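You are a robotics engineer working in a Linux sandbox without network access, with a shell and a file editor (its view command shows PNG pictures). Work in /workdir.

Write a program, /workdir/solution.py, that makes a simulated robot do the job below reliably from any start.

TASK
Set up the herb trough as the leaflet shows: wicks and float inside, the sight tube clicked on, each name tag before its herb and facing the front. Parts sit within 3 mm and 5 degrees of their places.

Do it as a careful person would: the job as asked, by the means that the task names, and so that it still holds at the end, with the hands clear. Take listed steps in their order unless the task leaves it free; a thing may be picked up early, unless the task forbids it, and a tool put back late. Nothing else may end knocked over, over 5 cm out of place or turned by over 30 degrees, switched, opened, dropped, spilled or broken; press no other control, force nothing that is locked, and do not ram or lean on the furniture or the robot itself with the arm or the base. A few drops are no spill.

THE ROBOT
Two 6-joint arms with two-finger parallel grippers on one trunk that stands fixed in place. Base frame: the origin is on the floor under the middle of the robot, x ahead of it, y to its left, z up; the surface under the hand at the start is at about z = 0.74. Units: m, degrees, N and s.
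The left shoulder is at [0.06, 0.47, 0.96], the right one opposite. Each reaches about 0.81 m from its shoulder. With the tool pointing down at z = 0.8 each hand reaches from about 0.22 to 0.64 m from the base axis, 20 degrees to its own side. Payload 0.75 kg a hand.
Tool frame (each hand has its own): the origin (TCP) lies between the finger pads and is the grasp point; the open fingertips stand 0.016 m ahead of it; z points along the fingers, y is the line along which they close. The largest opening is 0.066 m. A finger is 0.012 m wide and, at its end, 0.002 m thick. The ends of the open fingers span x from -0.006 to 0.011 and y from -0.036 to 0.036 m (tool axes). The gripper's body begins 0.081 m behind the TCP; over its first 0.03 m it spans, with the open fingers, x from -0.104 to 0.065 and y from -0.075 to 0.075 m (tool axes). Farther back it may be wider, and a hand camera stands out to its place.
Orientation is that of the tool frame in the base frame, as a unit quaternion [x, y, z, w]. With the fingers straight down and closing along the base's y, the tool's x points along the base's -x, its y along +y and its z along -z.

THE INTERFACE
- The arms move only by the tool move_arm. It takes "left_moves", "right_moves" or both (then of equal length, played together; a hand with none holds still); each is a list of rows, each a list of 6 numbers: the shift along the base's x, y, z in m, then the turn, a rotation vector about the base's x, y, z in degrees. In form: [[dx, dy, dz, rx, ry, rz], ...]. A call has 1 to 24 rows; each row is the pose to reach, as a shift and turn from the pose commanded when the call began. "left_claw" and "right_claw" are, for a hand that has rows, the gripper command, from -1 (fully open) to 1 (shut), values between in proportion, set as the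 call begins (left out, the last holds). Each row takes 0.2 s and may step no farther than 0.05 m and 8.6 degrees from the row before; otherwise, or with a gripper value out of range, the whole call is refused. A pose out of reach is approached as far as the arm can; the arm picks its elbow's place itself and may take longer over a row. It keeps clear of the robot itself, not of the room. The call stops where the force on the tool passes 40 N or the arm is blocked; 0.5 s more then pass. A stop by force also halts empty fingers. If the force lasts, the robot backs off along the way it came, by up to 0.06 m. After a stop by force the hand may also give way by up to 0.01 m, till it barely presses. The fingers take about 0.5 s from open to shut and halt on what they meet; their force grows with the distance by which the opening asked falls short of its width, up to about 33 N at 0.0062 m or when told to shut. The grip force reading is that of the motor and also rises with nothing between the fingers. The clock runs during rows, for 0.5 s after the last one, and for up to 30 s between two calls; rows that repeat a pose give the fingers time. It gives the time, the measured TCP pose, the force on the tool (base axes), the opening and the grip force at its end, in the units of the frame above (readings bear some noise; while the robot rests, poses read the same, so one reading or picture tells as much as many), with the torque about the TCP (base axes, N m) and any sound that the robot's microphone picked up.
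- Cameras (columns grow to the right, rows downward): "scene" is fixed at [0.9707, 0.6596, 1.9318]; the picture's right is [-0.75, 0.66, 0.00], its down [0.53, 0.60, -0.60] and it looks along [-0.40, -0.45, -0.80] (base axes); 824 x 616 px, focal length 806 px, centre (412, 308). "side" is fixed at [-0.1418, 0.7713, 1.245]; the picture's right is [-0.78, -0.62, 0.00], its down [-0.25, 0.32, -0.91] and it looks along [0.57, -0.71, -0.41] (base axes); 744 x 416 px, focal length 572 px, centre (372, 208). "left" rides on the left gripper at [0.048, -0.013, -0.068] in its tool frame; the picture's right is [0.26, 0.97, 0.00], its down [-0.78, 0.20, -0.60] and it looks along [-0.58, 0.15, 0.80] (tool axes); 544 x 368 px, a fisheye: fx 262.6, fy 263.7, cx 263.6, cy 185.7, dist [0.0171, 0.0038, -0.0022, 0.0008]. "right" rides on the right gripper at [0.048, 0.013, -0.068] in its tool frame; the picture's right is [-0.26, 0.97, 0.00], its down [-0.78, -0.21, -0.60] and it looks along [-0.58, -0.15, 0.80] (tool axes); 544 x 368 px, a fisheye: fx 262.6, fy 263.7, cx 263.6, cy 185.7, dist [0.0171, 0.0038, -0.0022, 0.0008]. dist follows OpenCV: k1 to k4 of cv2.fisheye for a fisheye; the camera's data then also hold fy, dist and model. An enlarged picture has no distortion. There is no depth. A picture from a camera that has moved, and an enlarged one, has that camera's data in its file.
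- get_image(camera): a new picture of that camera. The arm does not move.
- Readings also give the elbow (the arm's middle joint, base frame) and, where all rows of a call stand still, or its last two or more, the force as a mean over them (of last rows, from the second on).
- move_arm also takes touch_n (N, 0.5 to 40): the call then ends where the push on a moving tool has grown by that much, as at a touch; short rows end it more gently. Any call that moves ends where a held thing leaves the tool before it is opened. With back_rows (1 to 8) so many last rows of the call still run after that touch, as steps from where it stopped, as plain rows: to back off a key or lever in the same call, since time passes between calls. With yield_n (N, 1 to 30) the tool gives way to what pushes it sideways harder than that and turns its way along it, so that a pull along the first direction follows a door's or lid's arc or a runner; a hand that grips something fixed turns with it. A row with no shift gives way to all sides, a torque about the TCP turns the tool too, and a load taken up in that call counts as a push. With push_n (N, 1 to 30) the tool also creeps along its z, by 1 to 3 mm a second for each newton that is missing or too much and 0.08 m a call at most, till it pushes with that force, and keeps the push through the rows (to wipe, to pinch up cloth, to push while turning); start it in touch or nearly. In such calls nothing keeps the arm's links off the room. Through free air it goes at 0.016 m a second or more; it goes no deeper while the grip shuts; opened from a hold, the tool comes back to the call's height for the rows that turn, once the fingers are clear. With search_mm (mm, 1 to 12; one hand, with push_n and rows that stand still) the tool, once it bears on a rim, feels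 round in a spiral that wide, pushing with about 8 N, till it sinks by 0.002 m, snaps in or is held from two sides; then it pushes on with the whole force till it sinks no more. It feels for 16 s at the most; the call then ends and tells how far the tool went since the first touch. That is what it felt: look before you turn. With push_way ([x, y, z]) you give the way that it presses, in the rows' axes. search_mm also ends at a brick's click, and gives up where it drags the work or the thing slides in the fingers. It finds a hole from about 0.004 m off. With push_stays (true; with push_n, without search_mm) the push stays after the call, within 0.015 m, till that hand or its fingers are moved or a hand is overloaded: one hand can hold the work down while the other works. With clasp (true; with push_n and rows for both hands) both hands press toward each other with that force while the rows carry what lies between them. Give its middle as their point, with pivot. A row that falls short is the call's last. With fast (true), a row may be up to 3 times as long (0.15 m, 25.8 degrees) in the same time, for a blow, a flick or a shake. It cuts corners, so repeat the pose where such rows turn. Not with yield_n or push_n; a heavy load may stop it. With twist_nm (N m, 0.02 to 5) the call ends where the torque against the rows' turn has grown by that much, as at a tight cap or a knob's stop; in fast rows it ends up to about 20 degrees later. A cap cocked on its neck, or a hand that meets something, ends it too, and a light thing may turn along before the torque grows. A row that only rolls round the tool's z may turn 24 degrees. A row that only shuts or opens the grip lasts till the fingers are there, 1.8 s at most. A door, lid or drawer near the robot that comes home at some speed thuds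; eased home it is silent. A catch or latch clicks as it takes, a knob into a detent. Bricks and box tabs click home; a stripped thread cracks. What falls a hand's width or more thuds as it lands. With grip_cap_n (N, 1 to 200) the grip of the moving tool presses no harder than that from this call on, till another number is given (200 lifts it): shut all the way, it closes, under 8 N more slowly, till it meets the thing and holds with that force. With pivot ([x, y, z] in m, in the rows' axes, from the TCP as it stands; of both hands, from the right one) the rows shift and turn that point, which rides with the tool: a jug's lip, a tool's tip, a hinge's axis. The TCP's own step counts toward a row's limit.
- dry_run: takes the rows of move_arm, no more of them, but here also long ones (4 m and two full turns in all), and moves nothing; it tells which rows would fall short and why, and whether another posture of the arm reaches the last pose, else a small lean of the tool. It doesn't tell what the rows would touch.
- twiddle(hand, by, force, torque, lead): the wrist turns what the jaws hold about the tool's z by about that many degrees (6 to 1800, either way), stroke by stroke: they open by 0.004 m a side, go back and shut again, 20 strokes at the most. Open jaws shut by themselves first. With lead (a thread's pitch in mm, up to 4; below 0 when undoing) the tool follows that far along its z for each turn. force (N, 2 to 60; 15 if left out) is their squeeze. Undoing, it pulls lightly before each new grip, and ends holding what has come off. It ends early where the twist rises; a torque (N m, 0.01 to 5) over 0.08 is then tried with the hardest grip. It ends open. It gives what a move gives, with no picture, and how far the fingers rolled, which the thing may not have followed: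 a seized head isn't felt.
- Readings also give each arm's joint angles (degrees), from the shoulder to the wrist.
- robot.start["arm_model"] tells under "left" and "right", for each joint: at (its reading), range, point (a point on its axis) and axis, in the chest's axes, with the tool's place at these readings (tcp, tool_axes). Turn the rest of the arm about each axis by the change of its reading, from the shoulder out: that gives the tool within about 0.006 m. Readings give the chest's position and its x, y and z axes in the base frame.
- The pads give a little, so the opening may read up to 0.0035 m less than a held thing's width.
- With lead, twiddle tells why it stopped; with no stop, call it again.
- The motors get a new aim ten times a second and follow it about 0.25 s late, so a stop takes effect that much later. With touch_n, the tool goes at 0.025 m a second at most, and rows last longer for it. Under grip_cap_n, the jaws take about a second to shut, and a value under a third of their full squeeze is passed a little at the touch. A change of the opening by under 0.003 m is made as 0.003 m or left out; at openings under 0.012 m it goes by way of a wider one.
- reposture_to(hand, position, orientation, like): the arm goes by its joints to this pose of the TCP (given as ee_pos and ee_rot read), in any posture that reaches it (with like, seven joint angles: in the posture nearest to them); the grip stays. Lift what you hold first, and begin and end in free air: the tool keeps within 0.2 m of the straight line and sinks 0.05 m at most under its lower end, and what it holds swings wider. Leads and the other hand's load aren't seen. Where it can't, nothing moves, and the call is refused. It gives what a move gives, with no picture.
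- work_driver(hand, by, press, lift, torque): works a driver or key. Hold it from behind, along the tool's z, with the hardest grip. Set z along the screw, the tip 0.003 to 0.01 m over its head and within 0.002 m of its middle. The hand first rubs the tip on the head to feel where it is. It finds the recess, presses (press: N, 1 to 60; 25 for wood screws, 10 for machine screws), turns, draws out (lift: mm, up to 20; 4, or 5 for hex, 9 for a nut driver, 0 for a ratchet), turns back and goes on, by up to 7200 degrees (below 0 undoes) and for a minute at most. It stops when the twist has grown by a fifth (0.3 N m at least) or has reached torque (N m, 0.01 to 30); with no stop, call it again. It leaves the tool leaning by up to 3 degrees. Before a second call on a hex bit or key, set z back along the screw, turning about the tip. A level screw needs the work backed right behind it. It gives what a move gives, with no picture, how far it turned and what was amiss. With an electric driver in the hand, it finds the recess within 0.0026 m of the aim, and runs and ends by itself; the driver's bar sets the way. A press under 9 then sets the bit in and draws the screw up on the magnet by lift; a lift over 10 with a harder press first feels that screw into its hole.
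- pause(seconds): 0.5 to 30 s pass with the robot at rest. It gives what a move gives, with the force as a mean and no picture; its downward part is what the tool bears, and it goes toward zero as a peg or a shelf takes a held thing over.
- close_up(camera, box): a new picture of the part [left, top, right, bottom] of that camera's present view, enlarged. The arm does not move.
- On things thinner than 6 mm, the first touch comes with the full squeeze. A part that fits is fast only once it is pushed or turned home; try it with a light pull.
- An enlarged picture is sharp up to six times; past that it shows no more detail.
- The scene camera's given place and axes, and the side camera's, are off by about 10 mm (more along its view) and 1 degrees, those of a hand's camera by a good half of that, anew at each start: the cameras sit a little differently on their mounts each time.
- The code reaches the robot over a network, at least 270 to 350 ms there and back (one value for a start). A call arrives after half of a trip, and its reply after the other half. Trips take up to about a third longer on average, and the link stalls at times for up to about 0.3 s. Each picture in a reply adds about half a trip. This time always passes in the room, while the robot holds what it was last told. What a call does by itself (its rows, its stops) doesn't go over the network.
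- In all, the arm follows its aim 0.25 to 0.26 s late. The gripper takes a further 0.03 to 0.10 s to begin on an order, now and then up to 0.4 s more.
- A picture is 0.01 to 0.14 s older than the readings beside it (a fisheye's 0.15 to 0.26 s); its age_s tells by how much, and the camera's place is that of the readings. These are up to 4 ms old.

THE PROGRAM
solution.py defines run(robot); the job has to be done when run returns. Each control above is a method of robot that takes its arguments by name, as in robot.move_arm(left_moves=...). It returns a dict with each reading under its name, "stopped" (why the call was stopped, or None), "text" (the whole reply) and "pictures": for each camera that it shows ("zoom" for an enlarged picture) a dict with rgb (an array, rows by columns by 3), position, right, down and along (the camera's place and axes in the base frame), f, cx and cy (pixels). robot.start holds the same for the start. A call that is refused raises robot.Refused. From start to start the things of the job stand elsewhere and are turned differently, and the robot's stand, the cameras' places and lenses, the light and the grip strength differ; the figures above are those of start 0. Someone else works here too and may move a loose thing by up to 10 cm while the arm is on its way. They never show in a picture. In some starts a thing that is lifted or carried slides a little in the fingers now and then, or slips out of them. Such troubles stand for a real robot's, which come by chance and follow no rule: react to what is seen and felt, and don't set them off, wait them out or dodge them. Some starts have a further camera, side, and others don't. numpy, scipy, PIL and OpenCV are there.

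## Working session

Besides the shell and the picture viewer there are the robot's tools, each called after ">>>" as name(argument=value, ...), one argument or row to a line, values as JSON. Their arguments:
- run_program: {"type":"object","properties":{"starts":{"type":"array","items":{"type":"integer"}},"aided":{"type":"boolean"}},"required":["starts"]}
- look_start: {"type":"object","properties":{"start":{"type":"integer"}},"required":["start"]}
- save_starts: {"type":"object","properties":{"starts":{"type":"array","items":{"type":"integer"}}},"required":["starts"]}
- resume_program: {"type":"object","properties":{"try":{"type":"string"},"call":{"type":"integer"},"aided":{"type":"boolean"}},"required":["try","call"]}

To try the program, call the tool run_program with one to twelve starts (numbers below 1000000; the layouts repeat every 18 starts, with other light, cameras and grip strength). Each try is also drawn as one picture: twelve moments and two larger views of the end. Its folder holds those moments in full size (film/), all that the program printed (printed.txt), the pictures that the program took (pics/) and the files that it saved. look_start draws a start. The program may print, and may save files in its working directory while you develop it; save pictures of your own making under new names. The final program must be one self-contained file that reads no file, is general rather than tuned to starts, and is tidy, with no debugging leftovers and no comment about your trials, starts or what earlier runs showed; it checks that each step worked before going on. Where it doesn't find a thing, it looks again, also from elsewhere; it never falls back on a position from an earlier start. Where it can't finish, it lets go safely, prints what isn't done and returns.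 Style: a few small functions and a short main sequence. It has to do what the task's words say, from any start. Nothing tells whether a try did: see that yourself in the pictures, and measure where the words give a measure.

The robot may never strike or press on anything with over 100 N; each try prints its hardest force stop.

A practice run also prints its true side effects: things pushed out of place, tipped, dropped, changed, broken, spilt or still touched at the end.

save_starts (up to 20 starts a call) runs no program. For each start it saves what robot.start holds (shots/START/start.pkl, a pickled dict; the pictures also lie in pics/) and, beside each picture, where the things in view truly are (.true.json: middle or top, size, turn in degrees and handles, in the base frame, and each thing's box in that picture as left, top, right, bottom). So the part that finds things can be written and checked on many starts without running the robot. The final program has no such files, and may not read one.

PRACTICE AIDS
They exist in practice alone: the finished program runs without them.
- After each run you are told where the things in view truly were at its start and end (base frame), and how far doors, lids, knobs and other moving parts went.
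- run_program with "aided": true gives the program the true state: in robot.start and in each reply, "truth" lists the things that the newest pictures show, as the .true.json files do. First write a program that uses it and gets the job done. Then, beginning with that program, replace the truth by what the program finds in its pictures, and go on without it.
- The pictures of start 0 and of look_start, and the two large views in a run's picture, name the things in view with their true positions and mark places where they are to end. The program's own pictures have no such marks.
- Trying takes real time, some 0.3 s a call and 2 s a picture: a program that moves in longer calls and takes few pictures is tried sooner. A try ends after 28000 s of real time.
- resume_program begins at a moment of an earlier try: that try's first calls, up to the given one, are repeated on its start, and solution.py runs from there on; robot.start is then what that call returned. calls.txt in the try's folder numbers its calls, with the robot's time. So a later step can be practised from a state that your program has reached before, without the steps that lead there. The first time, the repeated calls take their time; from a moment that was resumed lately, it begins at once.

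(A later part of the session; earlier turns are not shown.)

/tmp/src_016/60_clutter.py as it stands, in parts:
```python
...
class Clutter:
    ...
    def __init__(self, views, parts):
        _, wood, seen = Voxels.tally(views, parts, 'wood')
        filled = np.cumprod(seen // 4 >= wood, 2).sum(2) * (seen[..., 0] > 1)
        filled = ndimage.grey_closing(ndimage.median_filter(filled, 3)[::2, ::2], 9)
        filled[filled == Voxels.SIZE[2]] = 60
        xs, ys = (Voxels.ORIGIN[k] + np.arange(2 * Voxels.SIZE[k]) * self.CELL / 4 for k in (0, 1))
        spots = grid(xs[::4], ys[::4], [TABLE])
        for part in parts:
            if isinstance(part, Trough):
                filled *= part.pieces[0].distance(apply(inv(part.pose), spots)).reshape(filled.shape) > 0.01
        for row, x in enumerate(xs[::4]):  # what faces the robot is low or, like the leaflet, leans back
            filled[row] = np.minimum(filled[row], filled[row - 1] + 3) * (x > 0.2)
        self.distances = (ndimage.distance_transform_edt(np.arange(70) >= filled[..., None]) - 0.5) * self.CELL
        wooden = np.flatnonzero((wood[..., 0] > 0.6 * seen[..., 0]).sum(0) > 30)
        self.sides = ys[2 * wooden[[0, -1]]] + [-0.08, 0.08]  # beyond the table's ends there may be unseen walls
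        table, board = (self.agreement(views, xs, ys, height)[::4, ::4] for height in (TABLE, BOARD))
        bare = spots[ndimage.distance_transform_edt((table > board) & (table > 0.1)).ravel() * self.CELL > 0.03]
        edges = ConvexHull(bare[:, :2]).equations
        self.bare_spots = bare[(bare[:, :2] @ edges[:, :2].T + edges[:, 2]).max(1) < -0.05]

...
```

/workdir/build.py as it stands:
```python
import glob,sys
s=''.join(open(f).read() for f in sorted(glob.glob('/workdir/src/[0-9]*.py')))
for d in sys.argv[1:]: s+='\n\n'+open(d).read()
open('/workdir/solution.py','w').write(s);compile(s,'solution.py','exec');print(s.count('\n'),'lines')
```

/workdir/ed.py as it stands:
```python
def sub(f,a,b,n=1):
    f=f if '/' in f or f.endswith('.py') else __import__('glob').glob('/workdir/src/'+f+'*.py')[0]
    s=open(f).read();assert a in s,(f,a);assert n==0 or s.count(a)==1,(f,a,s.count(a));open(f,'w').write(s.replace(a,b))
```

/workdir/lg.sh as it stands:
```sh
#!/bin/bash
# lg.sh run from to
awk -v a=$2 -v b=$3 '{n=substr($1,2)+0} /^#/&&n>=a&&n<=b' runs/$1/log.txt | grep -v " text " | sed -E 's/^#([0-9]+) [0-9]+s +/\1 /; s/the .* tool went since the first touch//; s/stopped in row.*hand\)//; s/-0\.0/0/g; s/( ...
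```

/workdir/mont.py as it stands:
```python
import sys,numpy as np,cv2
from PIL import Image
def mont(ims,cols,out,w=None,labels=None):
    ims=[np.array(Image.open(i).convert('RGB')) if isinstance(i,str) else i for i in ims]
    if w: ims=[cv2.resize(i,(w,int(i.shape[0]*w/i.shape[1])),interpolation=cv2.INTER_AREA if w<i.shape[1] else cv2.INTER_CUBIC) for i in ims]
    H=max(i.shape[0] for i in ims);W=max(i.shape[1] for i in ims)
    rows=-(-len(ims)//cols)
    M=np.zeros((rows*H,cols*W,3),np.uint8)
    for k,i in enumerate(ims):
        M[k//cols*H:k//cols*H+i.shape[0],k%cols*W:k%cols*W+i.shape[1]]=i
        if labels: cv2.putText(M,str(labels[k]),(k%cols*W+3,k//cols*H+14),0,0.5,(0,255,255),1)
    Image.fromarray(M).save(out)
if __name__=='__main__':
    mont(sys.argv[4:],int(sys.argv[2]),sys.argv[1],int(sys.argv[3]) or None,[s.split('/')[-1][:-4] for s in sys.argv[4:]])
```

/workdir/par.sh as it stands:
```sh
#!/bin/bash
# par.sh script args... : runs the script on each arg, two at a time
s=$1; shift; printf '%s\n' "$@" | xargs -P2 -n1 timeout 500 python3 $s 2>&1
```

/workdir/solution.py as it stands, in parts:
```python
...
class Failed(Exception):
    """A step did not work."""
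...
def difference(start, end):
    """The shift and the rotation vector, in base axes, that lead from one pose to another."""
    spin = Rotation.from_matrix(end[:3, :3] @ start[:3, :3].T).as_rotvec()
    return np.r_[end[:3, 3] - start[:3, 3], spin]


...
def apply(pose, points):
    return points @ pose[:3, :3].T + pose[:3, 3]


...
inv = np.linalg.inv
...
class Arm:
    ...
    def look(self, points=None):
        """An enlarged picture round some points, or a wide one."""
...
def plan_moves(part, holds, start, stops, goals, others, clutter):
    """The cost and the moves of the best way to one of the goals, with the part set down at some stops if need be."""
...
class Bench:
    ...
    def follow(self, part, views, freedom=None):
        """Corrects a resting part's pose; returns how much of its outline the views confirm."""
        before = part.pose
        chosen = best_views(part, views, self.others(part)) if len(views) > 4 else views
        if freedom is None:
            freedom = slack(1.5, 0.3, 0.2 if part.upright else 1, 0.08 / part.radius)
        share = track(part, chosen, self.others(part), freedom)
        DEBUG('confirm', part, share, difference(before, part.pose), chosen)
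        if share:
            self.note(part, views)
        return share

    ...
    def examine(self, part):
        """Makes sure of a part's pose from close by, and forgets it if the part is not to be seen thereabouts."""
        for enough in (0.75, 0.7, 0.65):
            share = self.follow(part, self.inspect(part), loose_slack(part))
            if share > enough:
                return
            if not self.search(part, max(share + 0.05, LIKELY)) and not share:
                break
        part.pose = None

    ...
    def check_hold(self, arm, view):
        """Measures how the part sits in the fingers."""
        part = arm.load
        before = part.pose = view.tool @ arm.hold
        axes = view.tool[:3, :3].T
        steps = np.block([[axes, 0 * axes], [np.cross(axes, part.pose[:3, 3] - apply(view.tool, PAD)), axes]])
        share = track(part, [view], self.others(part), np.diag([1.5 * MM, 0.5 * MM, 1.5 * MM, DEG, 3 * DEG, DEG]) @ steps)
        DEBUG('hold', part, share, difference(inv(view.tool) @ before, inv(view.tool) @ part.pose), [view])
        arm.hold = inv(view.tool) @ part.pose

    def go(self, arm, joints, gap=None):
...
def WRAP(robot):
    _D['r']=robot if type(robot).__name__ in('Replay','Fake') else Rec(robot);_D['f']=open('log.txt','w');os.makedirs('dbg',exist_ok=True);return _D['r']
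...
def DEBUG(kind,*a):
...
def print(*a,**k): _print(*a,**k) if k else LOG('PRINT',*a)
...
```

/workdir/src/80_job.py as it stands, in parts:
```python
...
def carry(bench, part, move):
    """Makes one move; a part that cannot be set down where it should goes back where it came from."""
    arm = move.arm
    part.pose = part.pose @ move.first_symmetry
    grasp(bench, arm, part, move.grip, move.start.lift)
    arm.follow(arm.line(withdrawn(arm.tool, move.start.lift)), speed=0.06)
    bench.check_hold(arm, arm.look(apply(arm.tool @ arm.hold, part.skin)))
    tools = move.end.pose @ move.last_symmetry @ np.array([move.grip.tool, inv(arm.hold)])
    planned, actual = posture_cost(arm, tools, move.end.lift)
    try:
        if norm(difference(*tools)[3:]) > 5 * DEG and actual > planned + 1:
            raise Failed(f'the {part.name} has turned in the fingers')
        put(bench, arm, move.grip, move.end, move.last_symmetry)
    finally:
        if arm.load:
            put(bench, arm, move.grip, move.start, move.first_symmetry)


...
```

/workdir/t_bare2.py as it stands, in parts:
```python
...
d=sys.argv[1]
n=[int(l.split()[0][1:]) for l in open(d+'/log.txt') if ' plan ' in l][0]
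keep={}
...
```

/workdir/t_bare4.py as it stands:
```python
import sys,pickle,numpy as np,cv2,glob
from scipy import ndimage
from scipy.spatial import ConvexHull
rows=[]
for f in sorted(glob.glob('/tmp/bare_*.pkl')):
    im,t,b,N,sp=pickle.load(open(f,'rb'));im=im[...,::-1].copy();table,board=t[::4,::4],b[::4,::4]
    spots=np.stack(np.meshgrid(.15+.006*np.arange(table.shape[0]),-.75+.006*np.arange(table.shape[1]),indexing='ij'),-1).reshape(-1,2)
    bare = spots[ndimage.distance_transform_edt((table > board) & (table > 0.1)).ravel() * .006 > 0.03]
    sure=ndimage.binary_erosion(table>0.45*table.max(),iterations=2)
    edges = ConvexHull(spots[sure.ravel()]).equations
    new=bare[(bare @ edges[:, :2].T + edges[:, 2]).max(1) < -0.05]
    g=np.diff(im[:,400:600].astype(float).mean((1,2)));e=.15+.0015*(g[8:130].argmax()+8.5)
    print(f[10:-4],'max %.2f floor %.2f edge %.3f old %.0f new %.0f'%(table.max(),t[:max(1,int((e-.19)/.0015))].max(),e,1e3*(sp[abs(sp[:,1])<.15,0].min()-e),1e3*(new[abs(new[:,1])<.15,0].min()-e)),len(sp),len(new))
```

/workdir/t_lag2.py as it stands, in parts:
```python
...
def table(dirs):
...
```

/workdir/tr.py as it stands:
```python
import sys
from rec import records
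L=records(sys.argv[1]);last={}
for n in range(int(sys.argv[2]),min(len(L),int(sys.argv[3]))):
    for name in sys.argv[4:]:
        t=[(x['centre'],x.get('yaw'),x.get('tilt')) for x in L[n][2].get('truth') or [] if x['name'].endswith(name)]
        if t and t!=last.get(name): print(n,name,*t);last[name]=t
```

```bash
cd /workdir; sed -i 's/\.min()-e)/.min(initial=9)-e)/g' t_bare4.py; python3 t_bare4.py
```

```text
016_start36 max 0.80 floor 0.17 edge 0.241 old 8759 new 8759 369 662
016_start40 max 0.85 floor 0.25 edge 0.241 old 47 new 53 2598 2367
016_start42 max 0.88 floor 0.13 edge 0.248 old 52 new 52 2398 2313
016_start43 max 0.85 floor 0.20 edge 0.253 old 47 new 47 2377 2169
016_start44 max 0.84 floor 0.14 edge 0.197 old 55 new 55 2530 2422
016_start45 max 0.91 floor 0.23 edge 0.295 old 41 new 53 2708 2456
016_start46 max 0.85 floor 0.14 edge 0.248 old 58 new 52 1990 1938
016_start48 max 0.90 floor 0.19 edge 0.296 old 46 new 52 2555 2400
016_start50 max 0.87 floor 0.22 edge 0.244 old 56 new 50 2115 2003
016_start51 max 0.82 floor 0.14 edge 0.197 old 43 new 55 2469 2383
016_start52 max 0.90 floor 0.29 edge 0.295 old -1 new 53 2766 1889
016_start53 max 0.88 floor 0.17 edge 0.296 old 46 new 52 2130 1963
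017_start37 max 0.81 floor 0.27 edge 0.193 old 11 new 53 2415 1953
017_start38 max 0.89 floor 0.20 edge 0.296 old 52 new 52 2844 2699
017_start39 max 0.84 floor 0.23 edge 0.196 old 38 new 56 2254 1970
017_start41 max 0.86 floor 0.28 edge 0.293 old -5 new 55 3132 2396
017_start47 max 0.83 floor 0.15 edge 0.244 old 56 new 56 2543 2334
017_start49 max 0.92 floor 0.21 edge 0.298 old 44 new 50 2393 2235
017_start54 max 0.85 floor 0.23 edge 0.242 old 40 new 52 2505 2292
017_start61 max 0.87 floor 0.24 edge 0.253 old 53 new 53 2472 2365
017_start64 max 0.83 floor 0.13 edge 0.247 old 47 new 53 2232 2018
017_start66 max 0.92 floor 0.26 edge 0.296 old 40 new 52 2603 2321
017_start68 max 0.90 floor 0.15 edge 0.244 old 50 new 50 2457 2065
017_start71 max 0.91 floor 0.21 edge 0.296 old 46 new 52 2183 1844
```

```bash
cd /workdir; cat ed.py; grep -n "ConvexHull(" src/60_clutter.py; python3 - <<'E'
from ed import sub
s=open('src/60_clutter.py').read()
if 'surely' not in s:
    sub('60',"""        edges = ConvexHull(bare[:, :2]).equations
""","""        surely_table = ndimage.binary_erosion(table > 0.45 * table.max(), iterations=2)  # a wooden floor may agree weakly
        edges = ConvexHull(spots[surely_table.ravel(), :2]).equations
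""")
E
grep -n -B2 -A2 "surely" src/60_clutter.py; ./lg.sh 017_start68 335 475
```

```text
def sub(f,a,b,n=1):
    f=f if '/' in f or f.endswith('.py') else __import__('glob').glob('/workdir/src/'+f+'*.py')[0]
    s=open(f).read();assert a in s,(f,a);assert n==0 or s.count(a)==1,(f,a,s.count(a));open(f,'w').write(s.replace(a,b))
26:        edges = ConvexHull(bare[:, :2]).equations
24-        table, board = (self.agreement(views, xs, ys, height)[::4, ::4] for height in (TABLE, BOARD))
25-        bare = spots[ndimage.distance_transform_edt((table > board) & (table > 0.1)).ravel() * self.CELL > 0.03]
26:        surely_table = ndimage.binary_erosion(table > 0.45 * table.max(), iterations=2)  # a wooden floor may agree weakly
27:        edges = ConvexHull(spots[surely_table.ravel(), :2]).equations
28-        self.bare_spots = bare[(bare[:, :2] @ edges[:, :2].T + edges[:, 2]).max(1) < -0.05]
29-
337 confirm trough 3 .69 (2.9 -3.2 .1|.2 -.3 -.8)
337 confirm trough 3 .67 (.2 .0 .1|.2 -.2 .0)
337 find trough .58 ([0.435, -.109, .778], '')
345 confirm trough 3 .74 (.0 0 -.2|-.3 0 0)
345 confirm trough 3 .74 (0 -.1 -.2|-.1 .0 .0)
345 plan deck 3.2 l w31 l45/e91>l45/e44 [0.435, -.109, .798]
345 room [3.2] 0 []
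348 confirm deck 1 .96 (0 -.7 .2|-.2 0 .0)
351 at (.2 .3 -.1|.0 .0 0) [-3.  4.  3.]
352 grip gap 30.4 22.3
354 hold deck 1 .00 (.0 .0 .0|.0 .0 .0)
355 PRINT Trying again: the deck slipped from the fingers.
366 confirm trough 3 .76 (.2 .3 -.3|.1 -.2 -.1)
366 confirm trough 3 .75 (.1 .0 0|.0 -.1 0)
366 find trough .64 ([0.435, -.109, .778], '')
374 confirm trough 3 .71 (-.7 -.2 .5|.1 .5 .1)
374 confirm trough 3 .72 (-.3 0 .2|.0 .3 .0)
382 confirm trough 3 .70 (0 -.4 -.5|-.4 -.2 .2)
382 confirm deck 3 .00 (.0 .0 .0|.0 .0 .0)
382 find deck .86 ([0.537, .121, .758], '')
389 confirm trough 3 .77 (.3 1.2 .2|.4 0 -.1)
389 confirm deck 3 .95 (-.3 -.2 -.4|.0 .2 .1)
389 plan deck 3.7 l w31 l40/e73>l44/e44 [0.435, -.108, .799]
389 room [3.7] 0 []
392 confirm deck 1 .98 (.1 -.5 .4|-.1 .2 .1)
398 at (.6 -.4 1.2|-.1 .1 .1) [-1.  1.  2.]
399 grip gap 30.3 23.1
401 hold deck 1 .64 (-.3 -.2 -1.1|.7 -.9 .3)
403 hold deck 1 .78 (1.1 -.1 -1.2|.6 1.1 .2)
405 hold deck 1 .76 (.1 -.1 -.8|.5 .0 .0)
406 above (-.1 -.1 38.8|-.2 .2 .1) [-6. 15. -.]
410 down (.8 -.5 27.5|-.7 -.1 .2) [ 1. -1.  4.] -2.4 1.2 3.7 5.1
411 feel : [0.005, 0027, 0025]
411 down (2.8 -3.5 10.9|-.2 -.8 -1.8) [-8. 13.  7.]
412 feel : [0.0003, .0032, .0004]
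412 down (4.7 -.7 10.8|.2 -1.8 -1.1) [  8. -12.   8.]
414 hold deck 1 .57 (.8 .5 -1.5|0 3.8 .2)
416 hold deck 1 .53 (-.7 -.2 .4|.4 -.5 -.3)
424 above (-.9 2.2 33.5|.4 .3 .1) [-6. 14.  .]
429 down (-.9 1.0 9.7|.4 .2 -.2) [-7. 14.  3.] -3.0 -3.9 -.1 2.0 -1.4
431 above (-.1 .0 10.0|.0 -.3 0) [ 3. -4. -1.]
433 down (.6 -1.6 10.0|-.3 -.7 -.2) [-6. 13.  7.] 3.6 7.9
439 above (-.5 .4 13.3|-.1 .3 .1) [  3. -10.  -2.]
442 down (.8 -.2 8.9|0 -.7 .1) [-4.  6.  8.] .7 3.7 7.7
443 feel : [0.0044, 0021, 0015]
443 down (5.0 -2.5 9.7|-1.1 -1.4 -.1) [ 3. -3.  6.]
444 PRINT Trying again: the deck slipped from the fingers.
454 confirm trough 3 .77 (7.3 -2.4 0|0 -.2 1.4)
454 confirm trough 3 .76 (.1 -.1 .0|0 -.1 .0)
460 confirm trough 3 .78 (.0 .4 -.1|-.1 -.3 .1)
460 confirm deck 3 .98 (5.7 -.7 -1.1|-.1 -.7 1.7)
460 holds deck (-1.2 -1.2 -.9|.2 .1 .2)
460 plan sight tube 2.0 l w22 l0/e144>l0/e62 [0.3, 018, .74] r w22 l0/e74>l0/e82 [0.475, -.224, .813]
463 confirm sight tube 1 .98 (.4 -.4 .1|.0 0 .1)
466 at (-.1 .9 -.3|0 .2 -.1) [1. 1. 3.]
467 grip gap 21.3 22.8
469 hold sight tube 1 .96 (-.5 -.8 -.9|.2 -.3 0)
471 hold sight tube 1 .93 (0 -.1 -.1|.1 -.1 0)
473 hold sight tube 1 .96 (.0 0 .1|0 .0 0)
474 above (.8 .0 4.5|-.3 -.3 .2) [ 2. -1.  2.]
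```

```bash
cd /workdir; ./lg.sh 017_start71 425 520; python3 tr.py runs/017_start71 425 520 "sage" "sage pot" | head -50
```

```text
425 confirm sage pot 1 .56 (-6.7 1.9 6.9|-5.0 -3.2 -1.2)
432 confirm deck 3 .94 (-.5 .2 -.1|.1 .1 .0)
432 confirm sage pot 3 .82 (-.1 -.8 -.4|-2.0 -.8 -.4)
432 plan sage pot 2.6 r w58 l58/e81>l-40/e63 [0.549, 066, .777]
434 confirm sage pot 1 .92 (.2 -.9 -.2|.1 0 -.5)
437 at (-.2 .4 .2|.0 .1 -.3) [-4. -7.  4.]
438 grip gap 56.7 25.3
439 PRINT Trying again: the sage pot slipped from the fingers.
450 confirm deck 3 .96 (.5 -.4 -.2|.0 -.3 .2)
450 confirm deck 3 .96 (.1 .0 .0|0 -.2 0)
458 confirm deck 3 .85 (.1 .5 .1|.0 .0 0)
458 confirm sage pot 3 .74 (4.7 1.1 25.6|2.6 .6 3.5)
458 find sage pot .84 ([0.342, -.166, .769], 'lying')
465 confirm deck 3 .94 (-.5 -.1 -.1|.0 .1 0)
465 confirm sage pot 3 .80 (-.2 .3 1.7|-1.5 -.7 .1)
465 plan sage pot 2.7 r w58 l-37/e93>l60/e72 [0.549, 066, .777]
468 confirm sage pot 1 .77 (.2 -.3 -.1|-.6 -.3 -.3)
471 at (-.8 -.1 -.4|.2 0 .1) [-4. -6.  3.]
472 grip gap 56.7 25.7
474 hold sage pot 1 .82 (-.2 .4 .1|-.2 .6 .2)
475 PRINT Trying again: the sage pot slipped from the fingers.
486 confirm deck 3 .93 (.5 -.3 .1|-.2 -.1 .2)
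486 confirm deck 3 .94 (.1 0 .1|-.1 -.3 -.1)
493 confirm deck 3 .96 (-.5 -.3 -.1|.1 .1 .2)
493 confirm sage pot 3 .00 (.0 .0 .0|.0 .0 .0)
493 find sage pot .71 ([0.434, -.13, .768], 'lying')
502 confirm deck 3 .92 (.5 .3 .2|0 .2 -.1)
502 confirm sage pot 3 .83 (-.1 .2 .0|.0 -.2 -.2)
502 plan sage pot 4.8 r w58 l-53/e57>l60/e72 [0.55, 066, .777]
502 room [4.8, 5.7, 6.7, 9.5] 0 []
505 confirm sage pot 1 .58 (-.6 .7 .0|.1 0 0)
510 at (-1.6 2.4 1.3|-.1 0 .4) [1. 7. 5.]
511 grip gap 56.7 26.0
513 hold sage pot 1 .75 (1.5 .8 2.0|-.3 .0 .3)
515 hold sage pot 1 .84 (-1.7 -.7 5.9|.5 -3.2 -.6)
515 confirm deck 1 .96 (-.1 .3 -.2|.1 .1 .1)
517 hold sage pot 1 .82 (-.6 -.3 1.3|.2 .7 -.3)
517 confirm deck 1 .96 (.4 -.2 .1|.0 .0 -.3)
520 above (.2 .5 38.5|.3 .2 .5) [ .  . -2.]
425 sage pot ([0.335, -0.169, 0.769], 59.0, 97)
438 sage pot ([0.336, -0.169, 0.769], 60.0, 97)
439 sage pot ([0.341, -0.169, 0.769], 59.0, 96)
473 sage pot ([0.34, -0.171, 0.796], 59.0, 97)
475 sage pot ([0.432, -0.132, 0.769], -18.0, 90)
511 sage pot ([0.433, -0.135, 0.769], -19.0, 90)
512 sage pot ([0.412, -0.131, 0.784], -20.0, 90)
514 sage pot ([0.555, -0.074, 0.882], 5.0, 0)
515 sage pot ([0.555, -0.074, 0.881], 5.0, 0)
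516 sage pot ([0.552, -0.071, 0.877], 5.0, 3)
518 sage pot ([0.55, -0.07, 0.869], 5.0, 2)
519 sage pot ([0.55, -0.068, 0.869], 5.0, 2)
```

```bash
cd /workdir; python3 tr.py runs/017_start68 330 462 "trough" "deck" "float" | head -70; ls runs/017_start68/dbg | grep -E "^(345|401|403|405|414|416)"; python3 mont.py /tmp/m.png 1 1600 runs/017_start68/dbg/345_confirm_trough.jpg runs/017_start68/dbg/337_confirm_trough.jpg;  python3 mont.py /tmp/m2.png 3 544 runs/017_start68/dbg/{354,401,403,405,414,416}_hold_deck.jpg
```

```text
330 trough ([0.436, -0.113, 0.777], -86.0, 0)
330 deck ([0.447, 0.265, 0.768], -2.0, 0)
330 float ([0.465, -0.228, 0.789], 128.0, 0)
352 deck ([0.448, 0.263, 0.769], -2.0, 0)
353 deck ([0.447, 0.264, 0.788], -2.0, 19)
355 deck ([0.54, 0.116, 0.757], -50.0, 5)
399 deck ([0.541, 0.115, 0.757], -50.0, 5)
400 deck ([0.539, 0.116, 0.781], -50.0, 5)
402 deck ([0.433, -0.112, 0.856], -86.0, 2)
404 deck ([0.438, -0.112, 0.858], -85.0, 1)
406 deck ([0.439, -0.112, 0.846], -85.0, 1)
407 deck ([0.438, -0.111, 0.839], -85.0, 1)
408 deck ([0.439, -0.112, 0.839], -85.0, 1)
408 float ([0.466, -0.229, 0.789], 128.0, 1)
409 deck ([0.439, -0.112, 0.838], -85.0, 1)
409 float ([0.466, -0.229, 0.789], 129.0, 1)
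410 deck ([0.439, -0.112, 0.835], -84.0, 1)
411 trough ([0.44, -0.112, 0.777], -87.0, 0)
411 deck ([0.443, -0.115, 0.824], -86.0, 6)
411 float ([0.468, -0.231, 0.789], 127.0, 3)
412 trough ([0.442, -0.111, 0.777], -87.0, 0)
412 deck ([0.444, -0.112, 0.824], -85.0, 6)
412 float ([0.47, -0.229, 0.789], 128.0, 1)
413 trough ([0.438, -0.111, 0.777], -86.0, 0)
413 deck ([0.434, -0.112, 0.852], -85.0, 6)
413 float ([0.469, -0.227, 0.789], 129.0, 0)
415 deck ([0.427, -0.114, 0.853], -85.0, 6)
417 deck ([0.428, -0.113, 0.846], -84.0, 5)
418 deck ([0.432, -0.112, 0.845], -85.0, 5)
419 deck ([0.435, -0.111, 0.846], -84.0, 5)
420 deck ([0.436, -0.111, 0.846], -84.0, 5)
421 deck ([0.436, -0.11, 0.843], -84.0, 5)
422 deck ([0.438, -0.114, 0.855], -84.0, 7)
423 deck ([0.437, -0.11, 0.846], -85.0, 5)
424 deck ([0.437, -0.11, 0.847], -84.0, 5)
425 deck ([0.437, -0.111, 0.84], -84.0, 6)
426 deck ([0.437, -0.11, 0.834], -84.0, 5)
427 deck ([0.438, -0.111, 0.834], -85.0, 6)
428 deck ([0.438, -0.112, 0.831], -85.0, 5)
429 deck ([0.437, -0.111, 0.821], -84.0, 6)
429 float ([0.47, -0.226, 0.789], 129.0, 1)
430 deck ([0.438, -0.112, 0.82], -85.0, 5)
430 float ([0.47, -0.227, 0.789], 129.0, 1)
432 deck ([0.438, -0.113, 0.818], -85.0, 5)
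432 float ([0.47, -0.227, 0.789], 130.0, 1)
433 float ([0.47, -0.228, 0.789], 130.0, 1)
434 deck ([0.436, -0.111, 0.818], -84.0, 5)
434 float ([0.469, -0.227, 0.789], 130.0, 0)
435 deck ([0.437, -0.114, 0.824], -85.0, 5)
435 float ([0.469, -0.228, 0.789], 130.0, 1)
437 deck ([0.436, -0.11, 0.816], -85.0, 5)
437 float ([0.469, -0.227, 0.789], 130.0, 0)
438 deck ([0.438, -0.113, 0.823], -85.0, 5)
438 float ([0.47, -0.227, 0.789], 130.0, 0)
439 deck ([0.437, -0.112, 0.822], -85.0, 5)
440 deck ([0.437, -0.112, 0.819], -85.0, 5)
441 deck ([0.437, -0.112, 0.817], -85.0, 5)
442 deck ([0.438, -0.112, 0.817], -85.0, 5)
443 trough ([0.443, -0.114, 0.777], -85.0, 0)
443 deck ([0.443, -0.115, 0.809], -85.0, 0)
443 float ([0.475, -0.23, 0.789], 130.0, 0)
444 deck ([0.442, -0.113, 0.809], -84.0, 0)
444 float ([0.476, -0.229, 0.789], 130.0, 0)
345_confirm_trough.jpg
401_hold_deck.jpg
403_hold_deck.jpg
405_hold_deck.jpg
414_hold_deck.jpg
416_hold_deck.jpg
```

View /tmp/m.png

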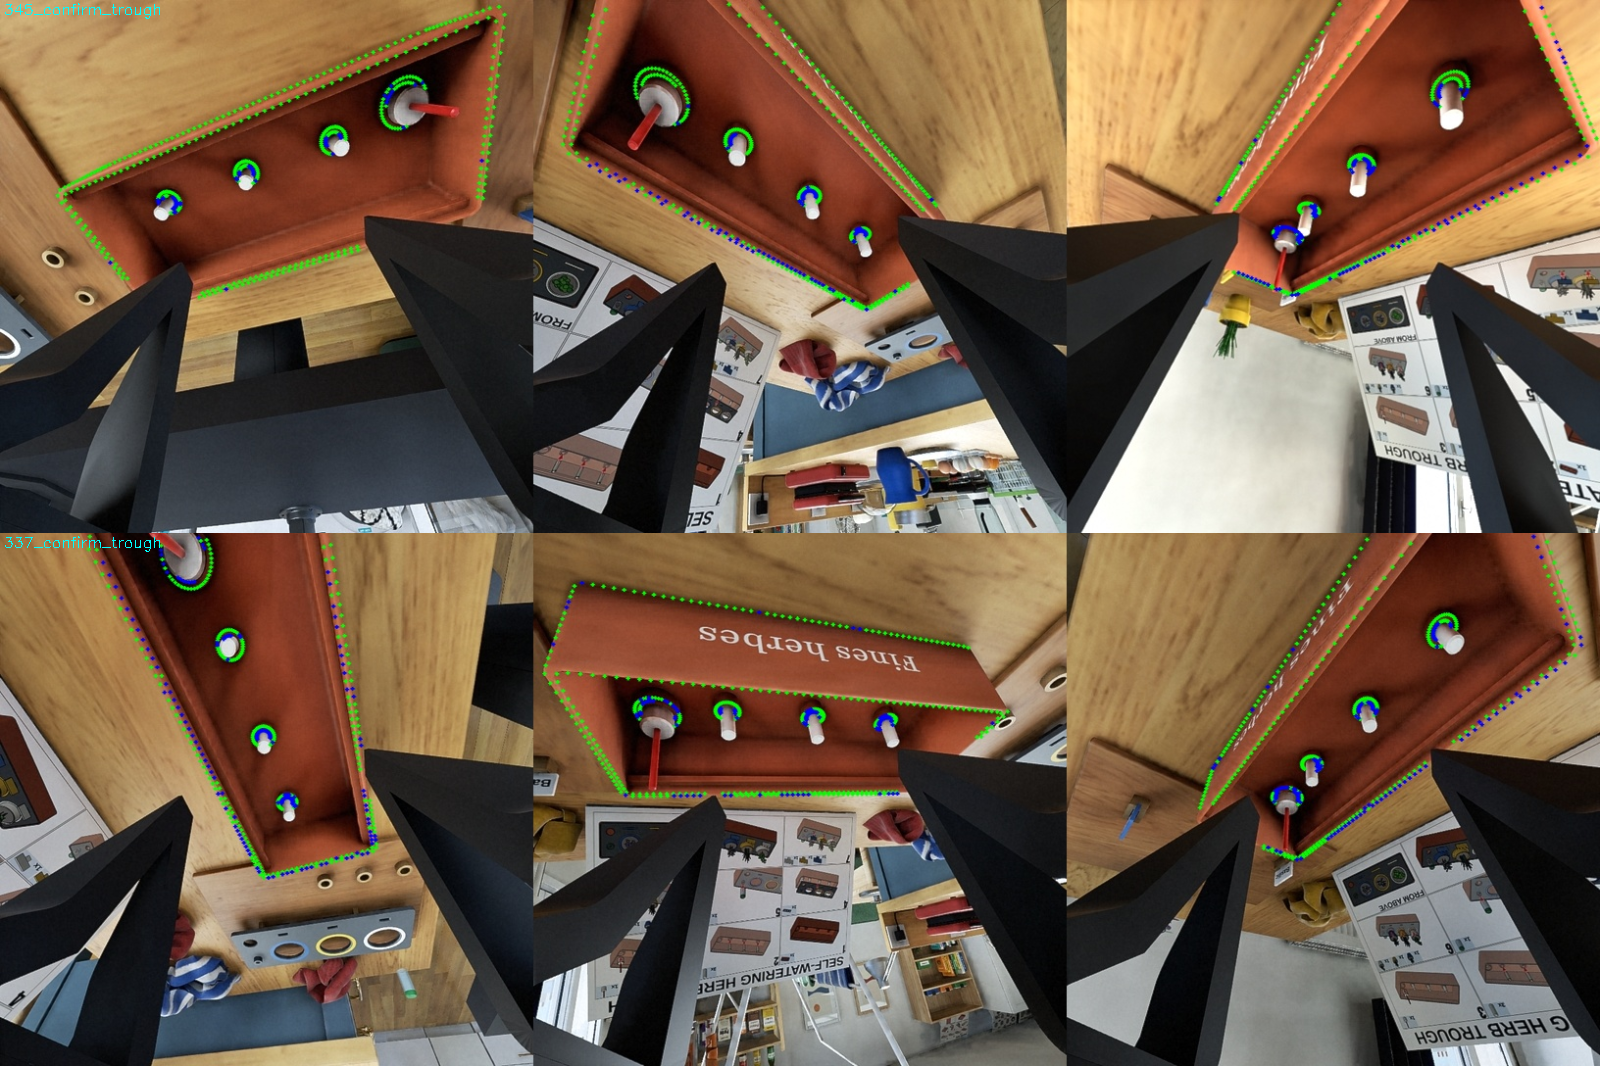

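View /tmp/m2.png

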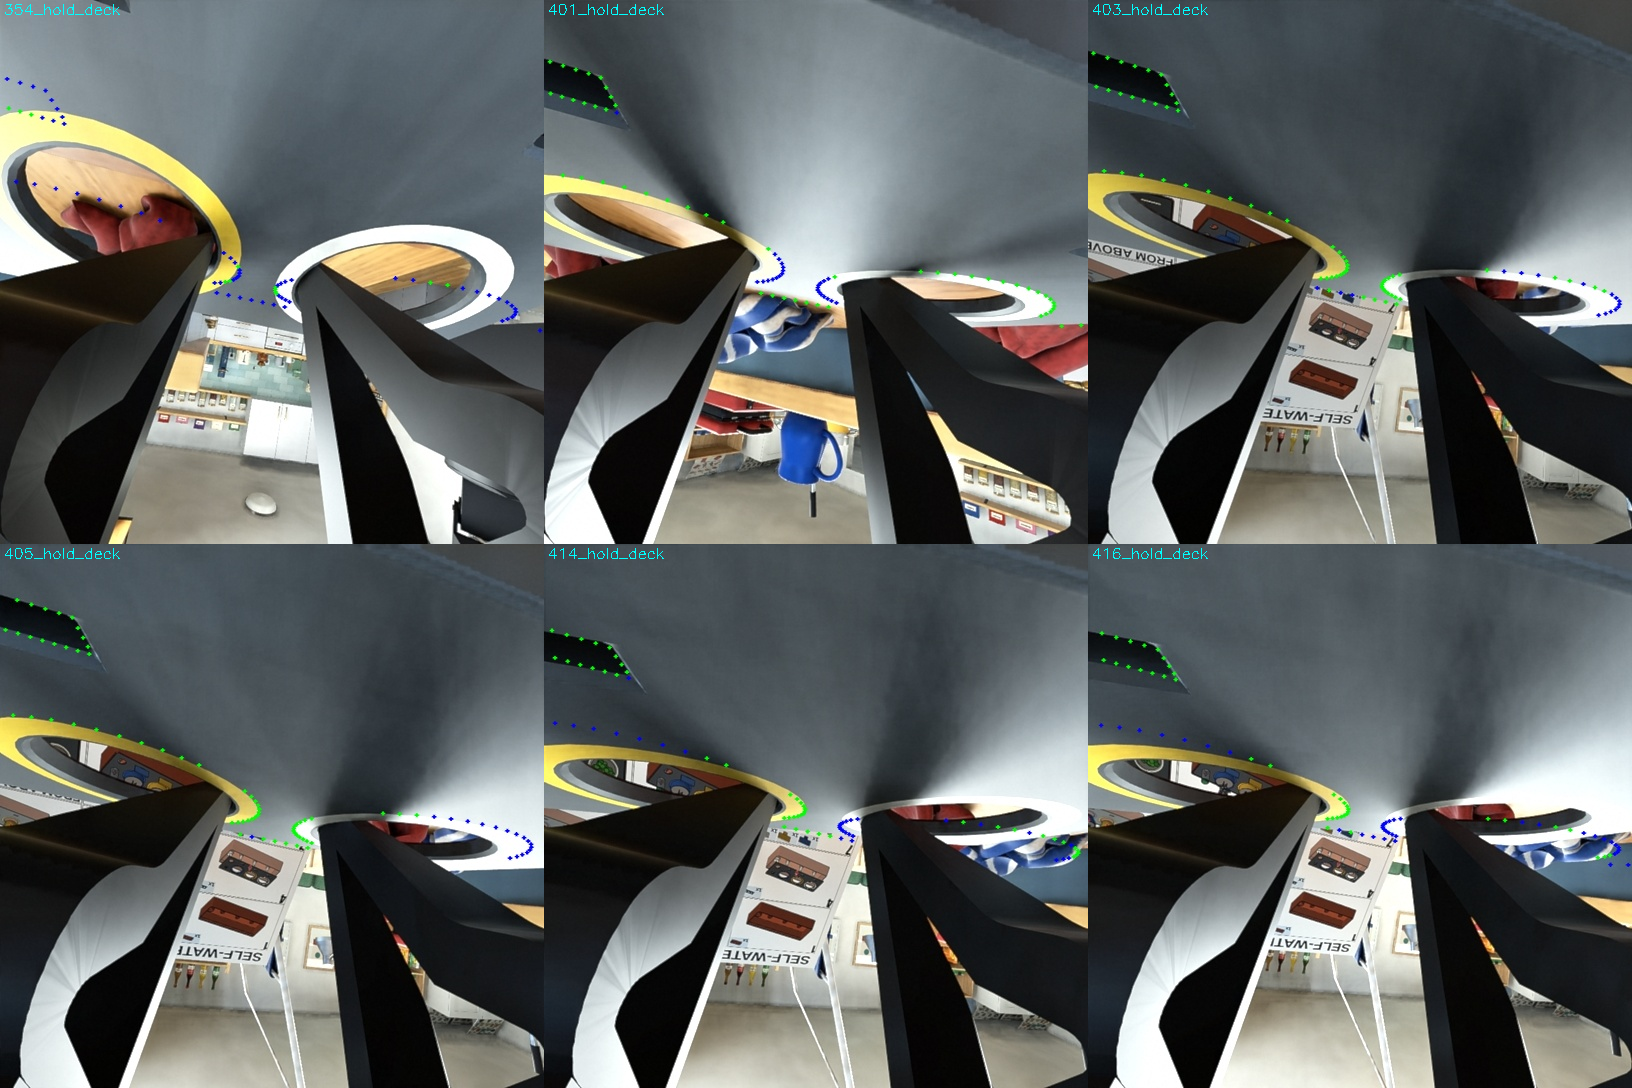

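```bash
cd /workdir; grep -E "hold .* 1 0\.(00|5[0-9])" runs/01[5-7]_*/log.txt | sed 's/runs\///; s/\/log.txt//' | cut -c1-100; for d in runs/01[67]_*; do echo $d $(grep "confirm trough 3" $d/log.txt | awk '{print $6}' | sort | head -4); done
```

```text
015_start19:#145 310s   hold wick 1 0.00 (0.0 0.0 0.0|0.0 0.0 0.0)
015_start19:#148 317s   hold wick 1 0.57 (-0.3 -0.2 0.3|-0.0 -0.3 -0.1)
015_start19:#150 319s   hold wick 1 0.57 (-0.1 -0.1 0.1|-0.0 -0.1 -0.0)
015_start20:#155 310s   hold wick 1 0.58 (-0.8 0.2 0.9|-0.1 -1.1 0.1)
015_start20:#537 938s   hold basil tag 1 0.00 (0.0 0.0 0.0|0.0 0.0 0.0)
015_start23:#289 524s   hold deck 1 0.00 (0.0 0.0 0.0|0.0 0.0 0.0)
015_start23:#479 877s   hold basil pot 1 0.57 (-1.4 0.3 1.3|1.5 10.3 1.4)
015_start23:#482 888s   hold basil pot 1 0.00 (0.0 0.0 0.0|0.0 0.0 0.0)
015_start23:#484 890s   hold basil pot 1 0.00 (0.0 0.0 0.0|0.0 0.0 0.0)
015_start31:#385 731s   hold basil pot 1 0.54 (-1.3 11.9 -3.3|-15.1 -0.3 -0.5)
015_start31:#613 1123s   hold basil tag 1 0.58 (0.2 -0.0 -0.1|0.0 0.2 -0.1)
015_start31:#615 1125s   hold basil tag 1 0.57 (0.0 -0.1 -0.2|0.1 0.1 -0.2)
016_start45:#481 914s   hold basil tag 1 0.57 (-0.2 -0.0 -0.1|0.0 -0.1 -0.0)
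016_start52:#425 803s   hold basil tag 1 0.55 (0.0 -0.0 -0.2|0.0 0.0 -0.0)
016_start53:#519 1021s   hold sage pot 1 0.00 (0.0 0.0 0.0|0.0 0.0 0.0)
016_start53:#522 1029s   hold sage pot 1 0.00 (0.0 0.0 0.0|0.0 0.0 0.0)
016_start53:#524 1031s   hold sage pot 1 0.00 (0.0 0.0 0.0|0.0 0.0 0.0)
017_start68:#354 718s   hold deck 1 0.00 (0.0 0.0 0.0|0.0 0.0 0.0)
017_start68:#414 883s   hold deck 1 0.57 (0.8 0.5 -1.5|-0.0 3.8 0.2)
017_start68:#416 885s   hold deck 1 0.53 (-0.7 -0.2 0.4|0.4 -0.5 -0.3)
017_start71:#566 1134s   hold basil tag 1 0.00 (0.0 0.0 0.0|0.0 0.0 0.0)
017_start71:#568 1136s   hold basil tag 1 0.00 (0.0 0.0 0.0|0.0 0.0 0.0)
runs/016_start36 0.00 0.73 0.73 0.73
runs/016_start40 0.69
runs/016_start42 0.69 0.78 0.83 0.83
runs/016_start43 0.00 0.66 0.67 0.67
runs/016_start44 0.74
runs/016_start45 0.76 0.77
runs/016_start46 0.00 0.00 0.65 0.71
runs/016_start48 0.00 0.00 0.00 0.73
runs/016_start50 0.00 0.71 0.71 0.72
runs/016_start51 0.70 0.87 0.87 0.88
runs/016_start52 0.68 0.83 0.83 0.87
runs/016_start53 0.00 0.72 0.77 0.93
runs/017_start37 0.72 0.92
runs/017_start38 0.00 0.76 0.81
runs/017_start39 0.70 0.72 0.72 0.72
runs/017_start41 0.00 0.00 0.00 0.00
runs/017_start47 0.67
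runs/017_start49 0.70 0.81 0.81
runs/017_start54 0.77
runs/017_start61 0.00 0.71 0.95
runs/017_start64 0.66 0.70 0.73 0.74
runs/017_start66 0.73 0.86
runs/017_start68 0.00 0.67 0.69 0.70
runs/017_start71 0.00 0.69 0.81 0.82
```

```bash
cd /workdir; ./lg.sh 015_start23 283 300; echo; ./lg.sh 015_start23 470 500; echo; ./lg.sh 016_start53 510 545; echo;  ./lg.sh 017_start71 560 580; python3 mont.py /tmp/m.png 3 500 runs/015_start23/dbg/{289,479,482}_hold*.jpg runs/016_start53/dbg/{519,522}_hold*.jpg runs/017_start71/dbg/566_hold*.jpg
```

```text
286 at (-2.3 2.0 3.0|1.1 .7 .4) [-4.  3. -.]
287 grip gap 27.7 32.9
289 hold deck 1 .00 (.0 .0 .0|.0 .0 .0)
290 PRINT Trying again: the deck slipped from the fingers.
299 confirm trough 3 .75 (.4 -1.1 -.1|.0 .1 .1)
299 confirm deck 3 .99 (1.3 -2.6 7.4|.2 -1.1 -.7)
299 plan deck 2.2 l w31 l-30/e102>l-30/e48 [0.542, 008, .798]

476 at (-.3 2.5 0|.3 -.2 .5) [16. 10. -4.]
477 grip gap 45.8 32.8
479 hold basil pot 1 .57 (-1.4 .3 1.3|1.5 10.3 1.4)
482 hold basil pot 1 .00 (.0 .0 .0|.0 .0 .0)
484 hold basil pot 1 .00 (.0 .0 .0|.0 .0 .0)
492 above (8.9 -2.1 6.5|-1.4 -2.6 1.1) [-1.  1. -.]
494 down (8.7 -.9 1.6|-1.0 -3.0 .7) [ -6. -10.   3.] 3.7 4.7
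498 confirm basil pot 1 .81 (11.1 -9.9 -2.1|-2.1 .2 .8)
498 holds basil pot (.0 11.9 9.8|-.8 -2.1 -.2)

512 confirm deck 3 .93 (.1 .2 .4|-.1 .0 0)
512 confirm sage pot 3 .85 (-.7 1.0 6.7|-6.5 -4.2 -.2)
512 plan sage pot 2.6 r w58 l58/e82>l-39/e60 [0.531, 087, .777]
514 confirm sage pot 1 .89 (-.2 -.2 -.2|.1 .1 -.3)
516 at (-.3 .8 -.6|.3 -.2 -.2) [-4. -8.  3.]
517 grip gap 56.4 32.9
519 hold sage pot 1 .00 (.0 .0 .0|.0 .0 .0)
522 hold sage pot 1 .00 (.0 .0 .0|.0 .0 .0)
522 confirm deck 1 .93 (0 -1.0 -.1|-.1 0 0)
524 hold sage pot 1 .00 (.0 .0 .0|.0 .0 .0)
524 confirm deck 1 .84 (.1 .8 -.1|0 .0 .0)
526 above (.6 -.4 39.4|.2 -.1 0) [-7. -3.  1.]
535 down (-.3 .3 .9|.3 .2 -.2) [-4. -2.  6.] -.9 -1.1 -1.6 -1.4 -1.1 -3.7 -2.4 -1.1 3.8
539 confirm deck 1 .99 (0 .1 -.3|.0 -.1 -.1)
539 confirm sage pot 1 .00 (.0 .0 .0|.0 .0 .0)

561 at (.4 .2 -.4|-.3 .1 .2) [-6. 13.  2.]
562 grip gap 42.9 25.3
564 hold basil tag 1 .67 (-.1 -.5 -1.2|.3 .6 -.1)
566 hold basil tag 1 .00 (.0 .0 .0|.0 .0 .0)
566 confirm deck 1 .97 (-1.5 -.1 -.1|-.1 .1 -.4)
568 hold basil tag 1 .00 (.0 .0 .0|.0 .0 .0)
568 confirm deck 1 .96 (.1 0 .2|.0 .0 -.1)
571 above (-.1 .4 15.1|-.1 -.3 -.5) [ 1. -2.  .]
575 down (1.7 -.9 .8|-.1 -.3 0) [-7.  8.  7.] -1.6 -1.8 -.6 3.8
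579 confirm deck 1 .95 (.5 -.3 .3|.0 .0 -.2)
579 confirm basil tag 1 .54 (.6 -.8 .5|.0 .0 .0)
```

View /tmp/m.png

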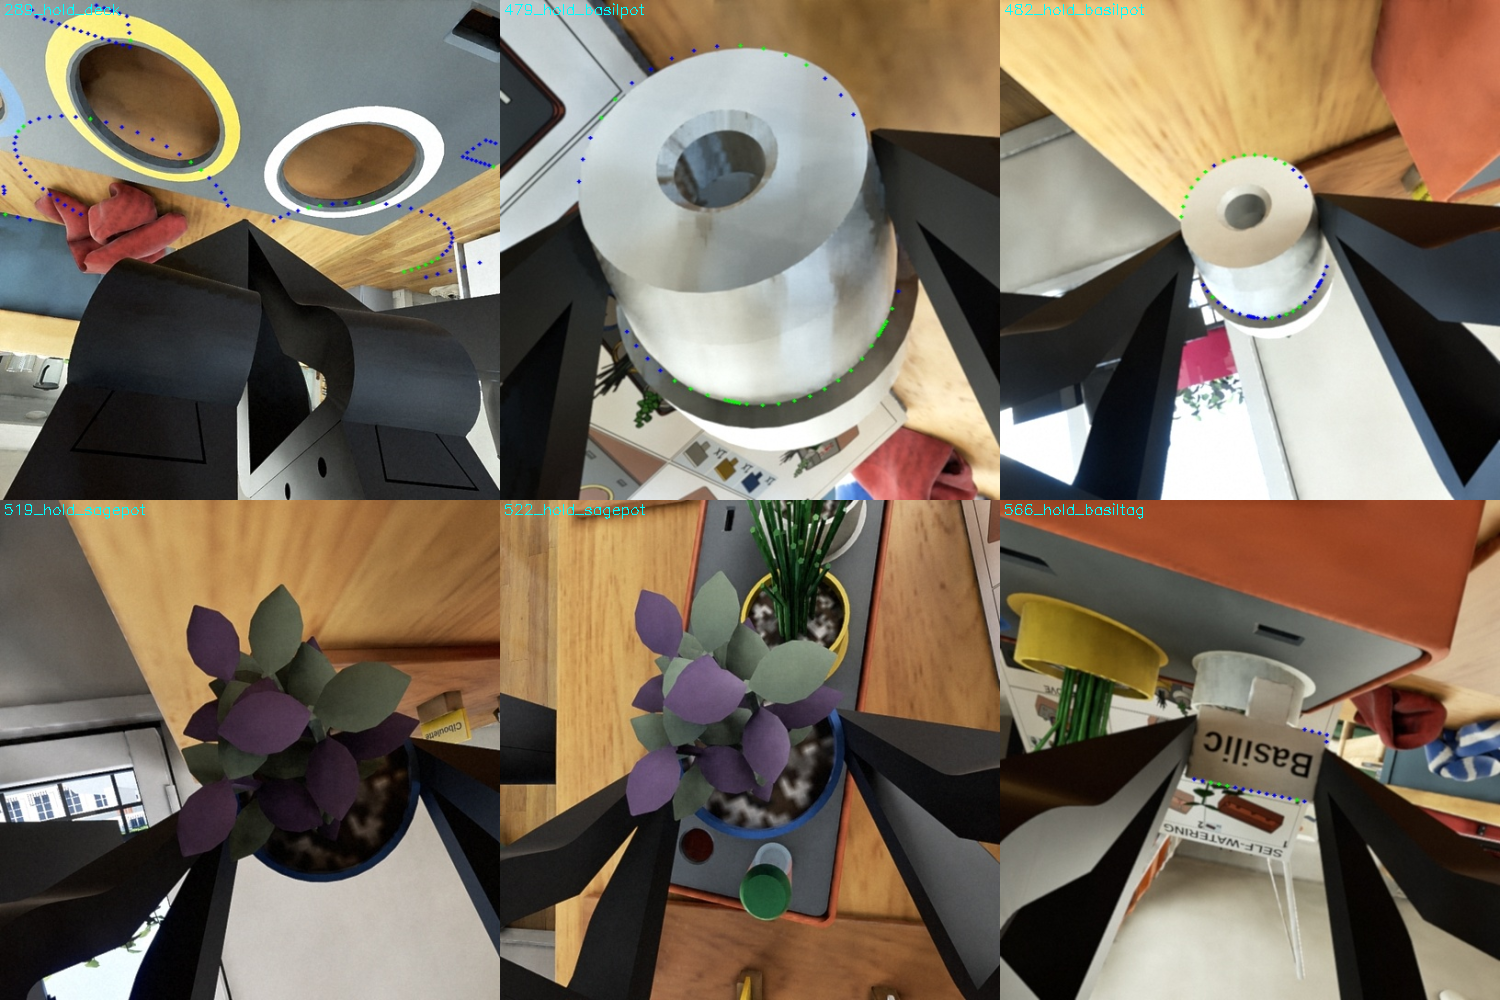

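```bash
cd /workdir; python3 - <<'E'
from ed import sub
if 'swung' not in open('src/80_job.py').read():
    sub('80',"""    bench.check_hold(arm, arm.look(apply(arm.tool @ arm.hold, part.skin)))
""","""    seen = bench.check_hold(arm, arm.look(apply(arm.tool @ arm.hold, part.skin)))
    if part is bench.deck and not seen:  # smaller parts may be hidden by the fingers or by leaves
        raise Failed('the deck has swung round in the fingers')
""")
    sub('70','''        """Measures how the part sits in the fingers."""
        part = arm.load
        before = part.pose = view.tool @ arm.hold
''','''        """Measures how the part sits in the fingers; returns whether it was seen there."""
        part = arm.load
        part.pose = view.tool @ arm.hold
''')
    sub('70',"""difference(inv(view.tool) @ before, inv(view.tool) @ part.pose), [view])
        arm.hold = inv(view.tool) @ part.pose
""","""difference(arm.hold, inv(view.tool) @ part.pose), [view])
        arm.hold = inv(view.tool) @ part.pose
        return share > 0
""")
    sub('70',"""        before = part.pose
        chosen = best_views""","""        DEBUG('cand', before := part.pose)
        chosen = best_views""")
    sub('70',"""            if share > enough:
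""","""            if share > enough - 0.1 * (part is self.trough):  # filled sockets are hard to see
""")
open('build.py','w').write('''import glob,sys,re
s=''.join(open(f).read() for f in sorted(glob.glob('/workdir/src/[0-9]*.py')))
if len(sys.argv)==1: s=re.sub(r'(?m)^ *(DEBUG\\(.*|robot = WRAP\\(robot\\))\\n','',s);assert 'DEBUG' not in s and 'WRAP' not in s
for d in sys.argv[1:]: s+='\\n\\n'+open(d).read()
open('/workdir/solution.py','w').write(s);compile(s,'solution.py','exec');print(s.count('\\n'),'lines')
''')
E
python3 build.py; python3 - <<'E'
import ast
src=open('/workdir/solution.py').read();t=ast.parse(src)
for f in ast.walk(t):
    if isinstance(f,ast.FunctionDef):
        st={n.id for n in ast.walk(f) if isinstance(n,ast.Name) and isinstance(n.ctx,ast.Store)}|{a.arg for a in f.args.args}
        ld={n.id for n in ast.walk(f) if isinstance(n,ast.Name) and isinstance(n.ctx,ast.Load)}
        if st-ld-{'_'}: print(f.name,st-ld-{'_'})
import re
for n in re.findall(r'(?m)^\s*(?:def|class) (\w+)',src)+re.findall(r'(?m)^\s*([A-Z_]+) =',src):
    if len(re.findall(r'\b'+n+r'\b',src))<2: print('unused',n)
print(max(map(len,src.split('\n'))))
E
```

```text
1713 lines
pull {'cost'}
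__init__ {'self'}
__init__ {'self'}
__init__ {'self'}
__init__ {'self'}
__init__ {'self'}
__init__ {'self'}
__init__ {'self'}
unused run
136
```

```bash
cd /workdir; python3 - <<'E'
from ed import sub
sub('80',"""    cost, moves = plan_moves(host, holds,""","""    _, moves = plan_moves(host, holds,""")
sub('80',"DEBUG('plan', host, cost, moves)","DEBUG('plan', host, _, moves)")
E
python3 build.py dev_log.py; ./par.sh fake.py runs/016_start46 runs/016_start50:3 | tail -8; tail -3 /tmp/fake_46/log.txt; python3 build.py; grep -c "" solution.py; grep -n "open(\|DEBUG\|/workdir" solution.py
```

```text
1771 lines
{'The herb trough is set up.': 1}
{'[slip] wick': 1, 'Trying again: the wick slipped from the fingers.': 1, '[slip] basil tag': 1, 'Trying again: the basil tag slipped from the fingers.': 1, '[slip] chives tag': 1, 'Trying again: the chives tag slipped from the fingers.': 1, 'The herb trough is set up.': 1}
#444 768s   holds sage tag (-0.3 -1.0 -0.0|-0.0 -0.1 0.1)
#444 768s PRINT The herb trough is set up.
#445 771s PRINT runs/016_start46 calls 445 sim 771 cpu 38
1713 lines
1713
```

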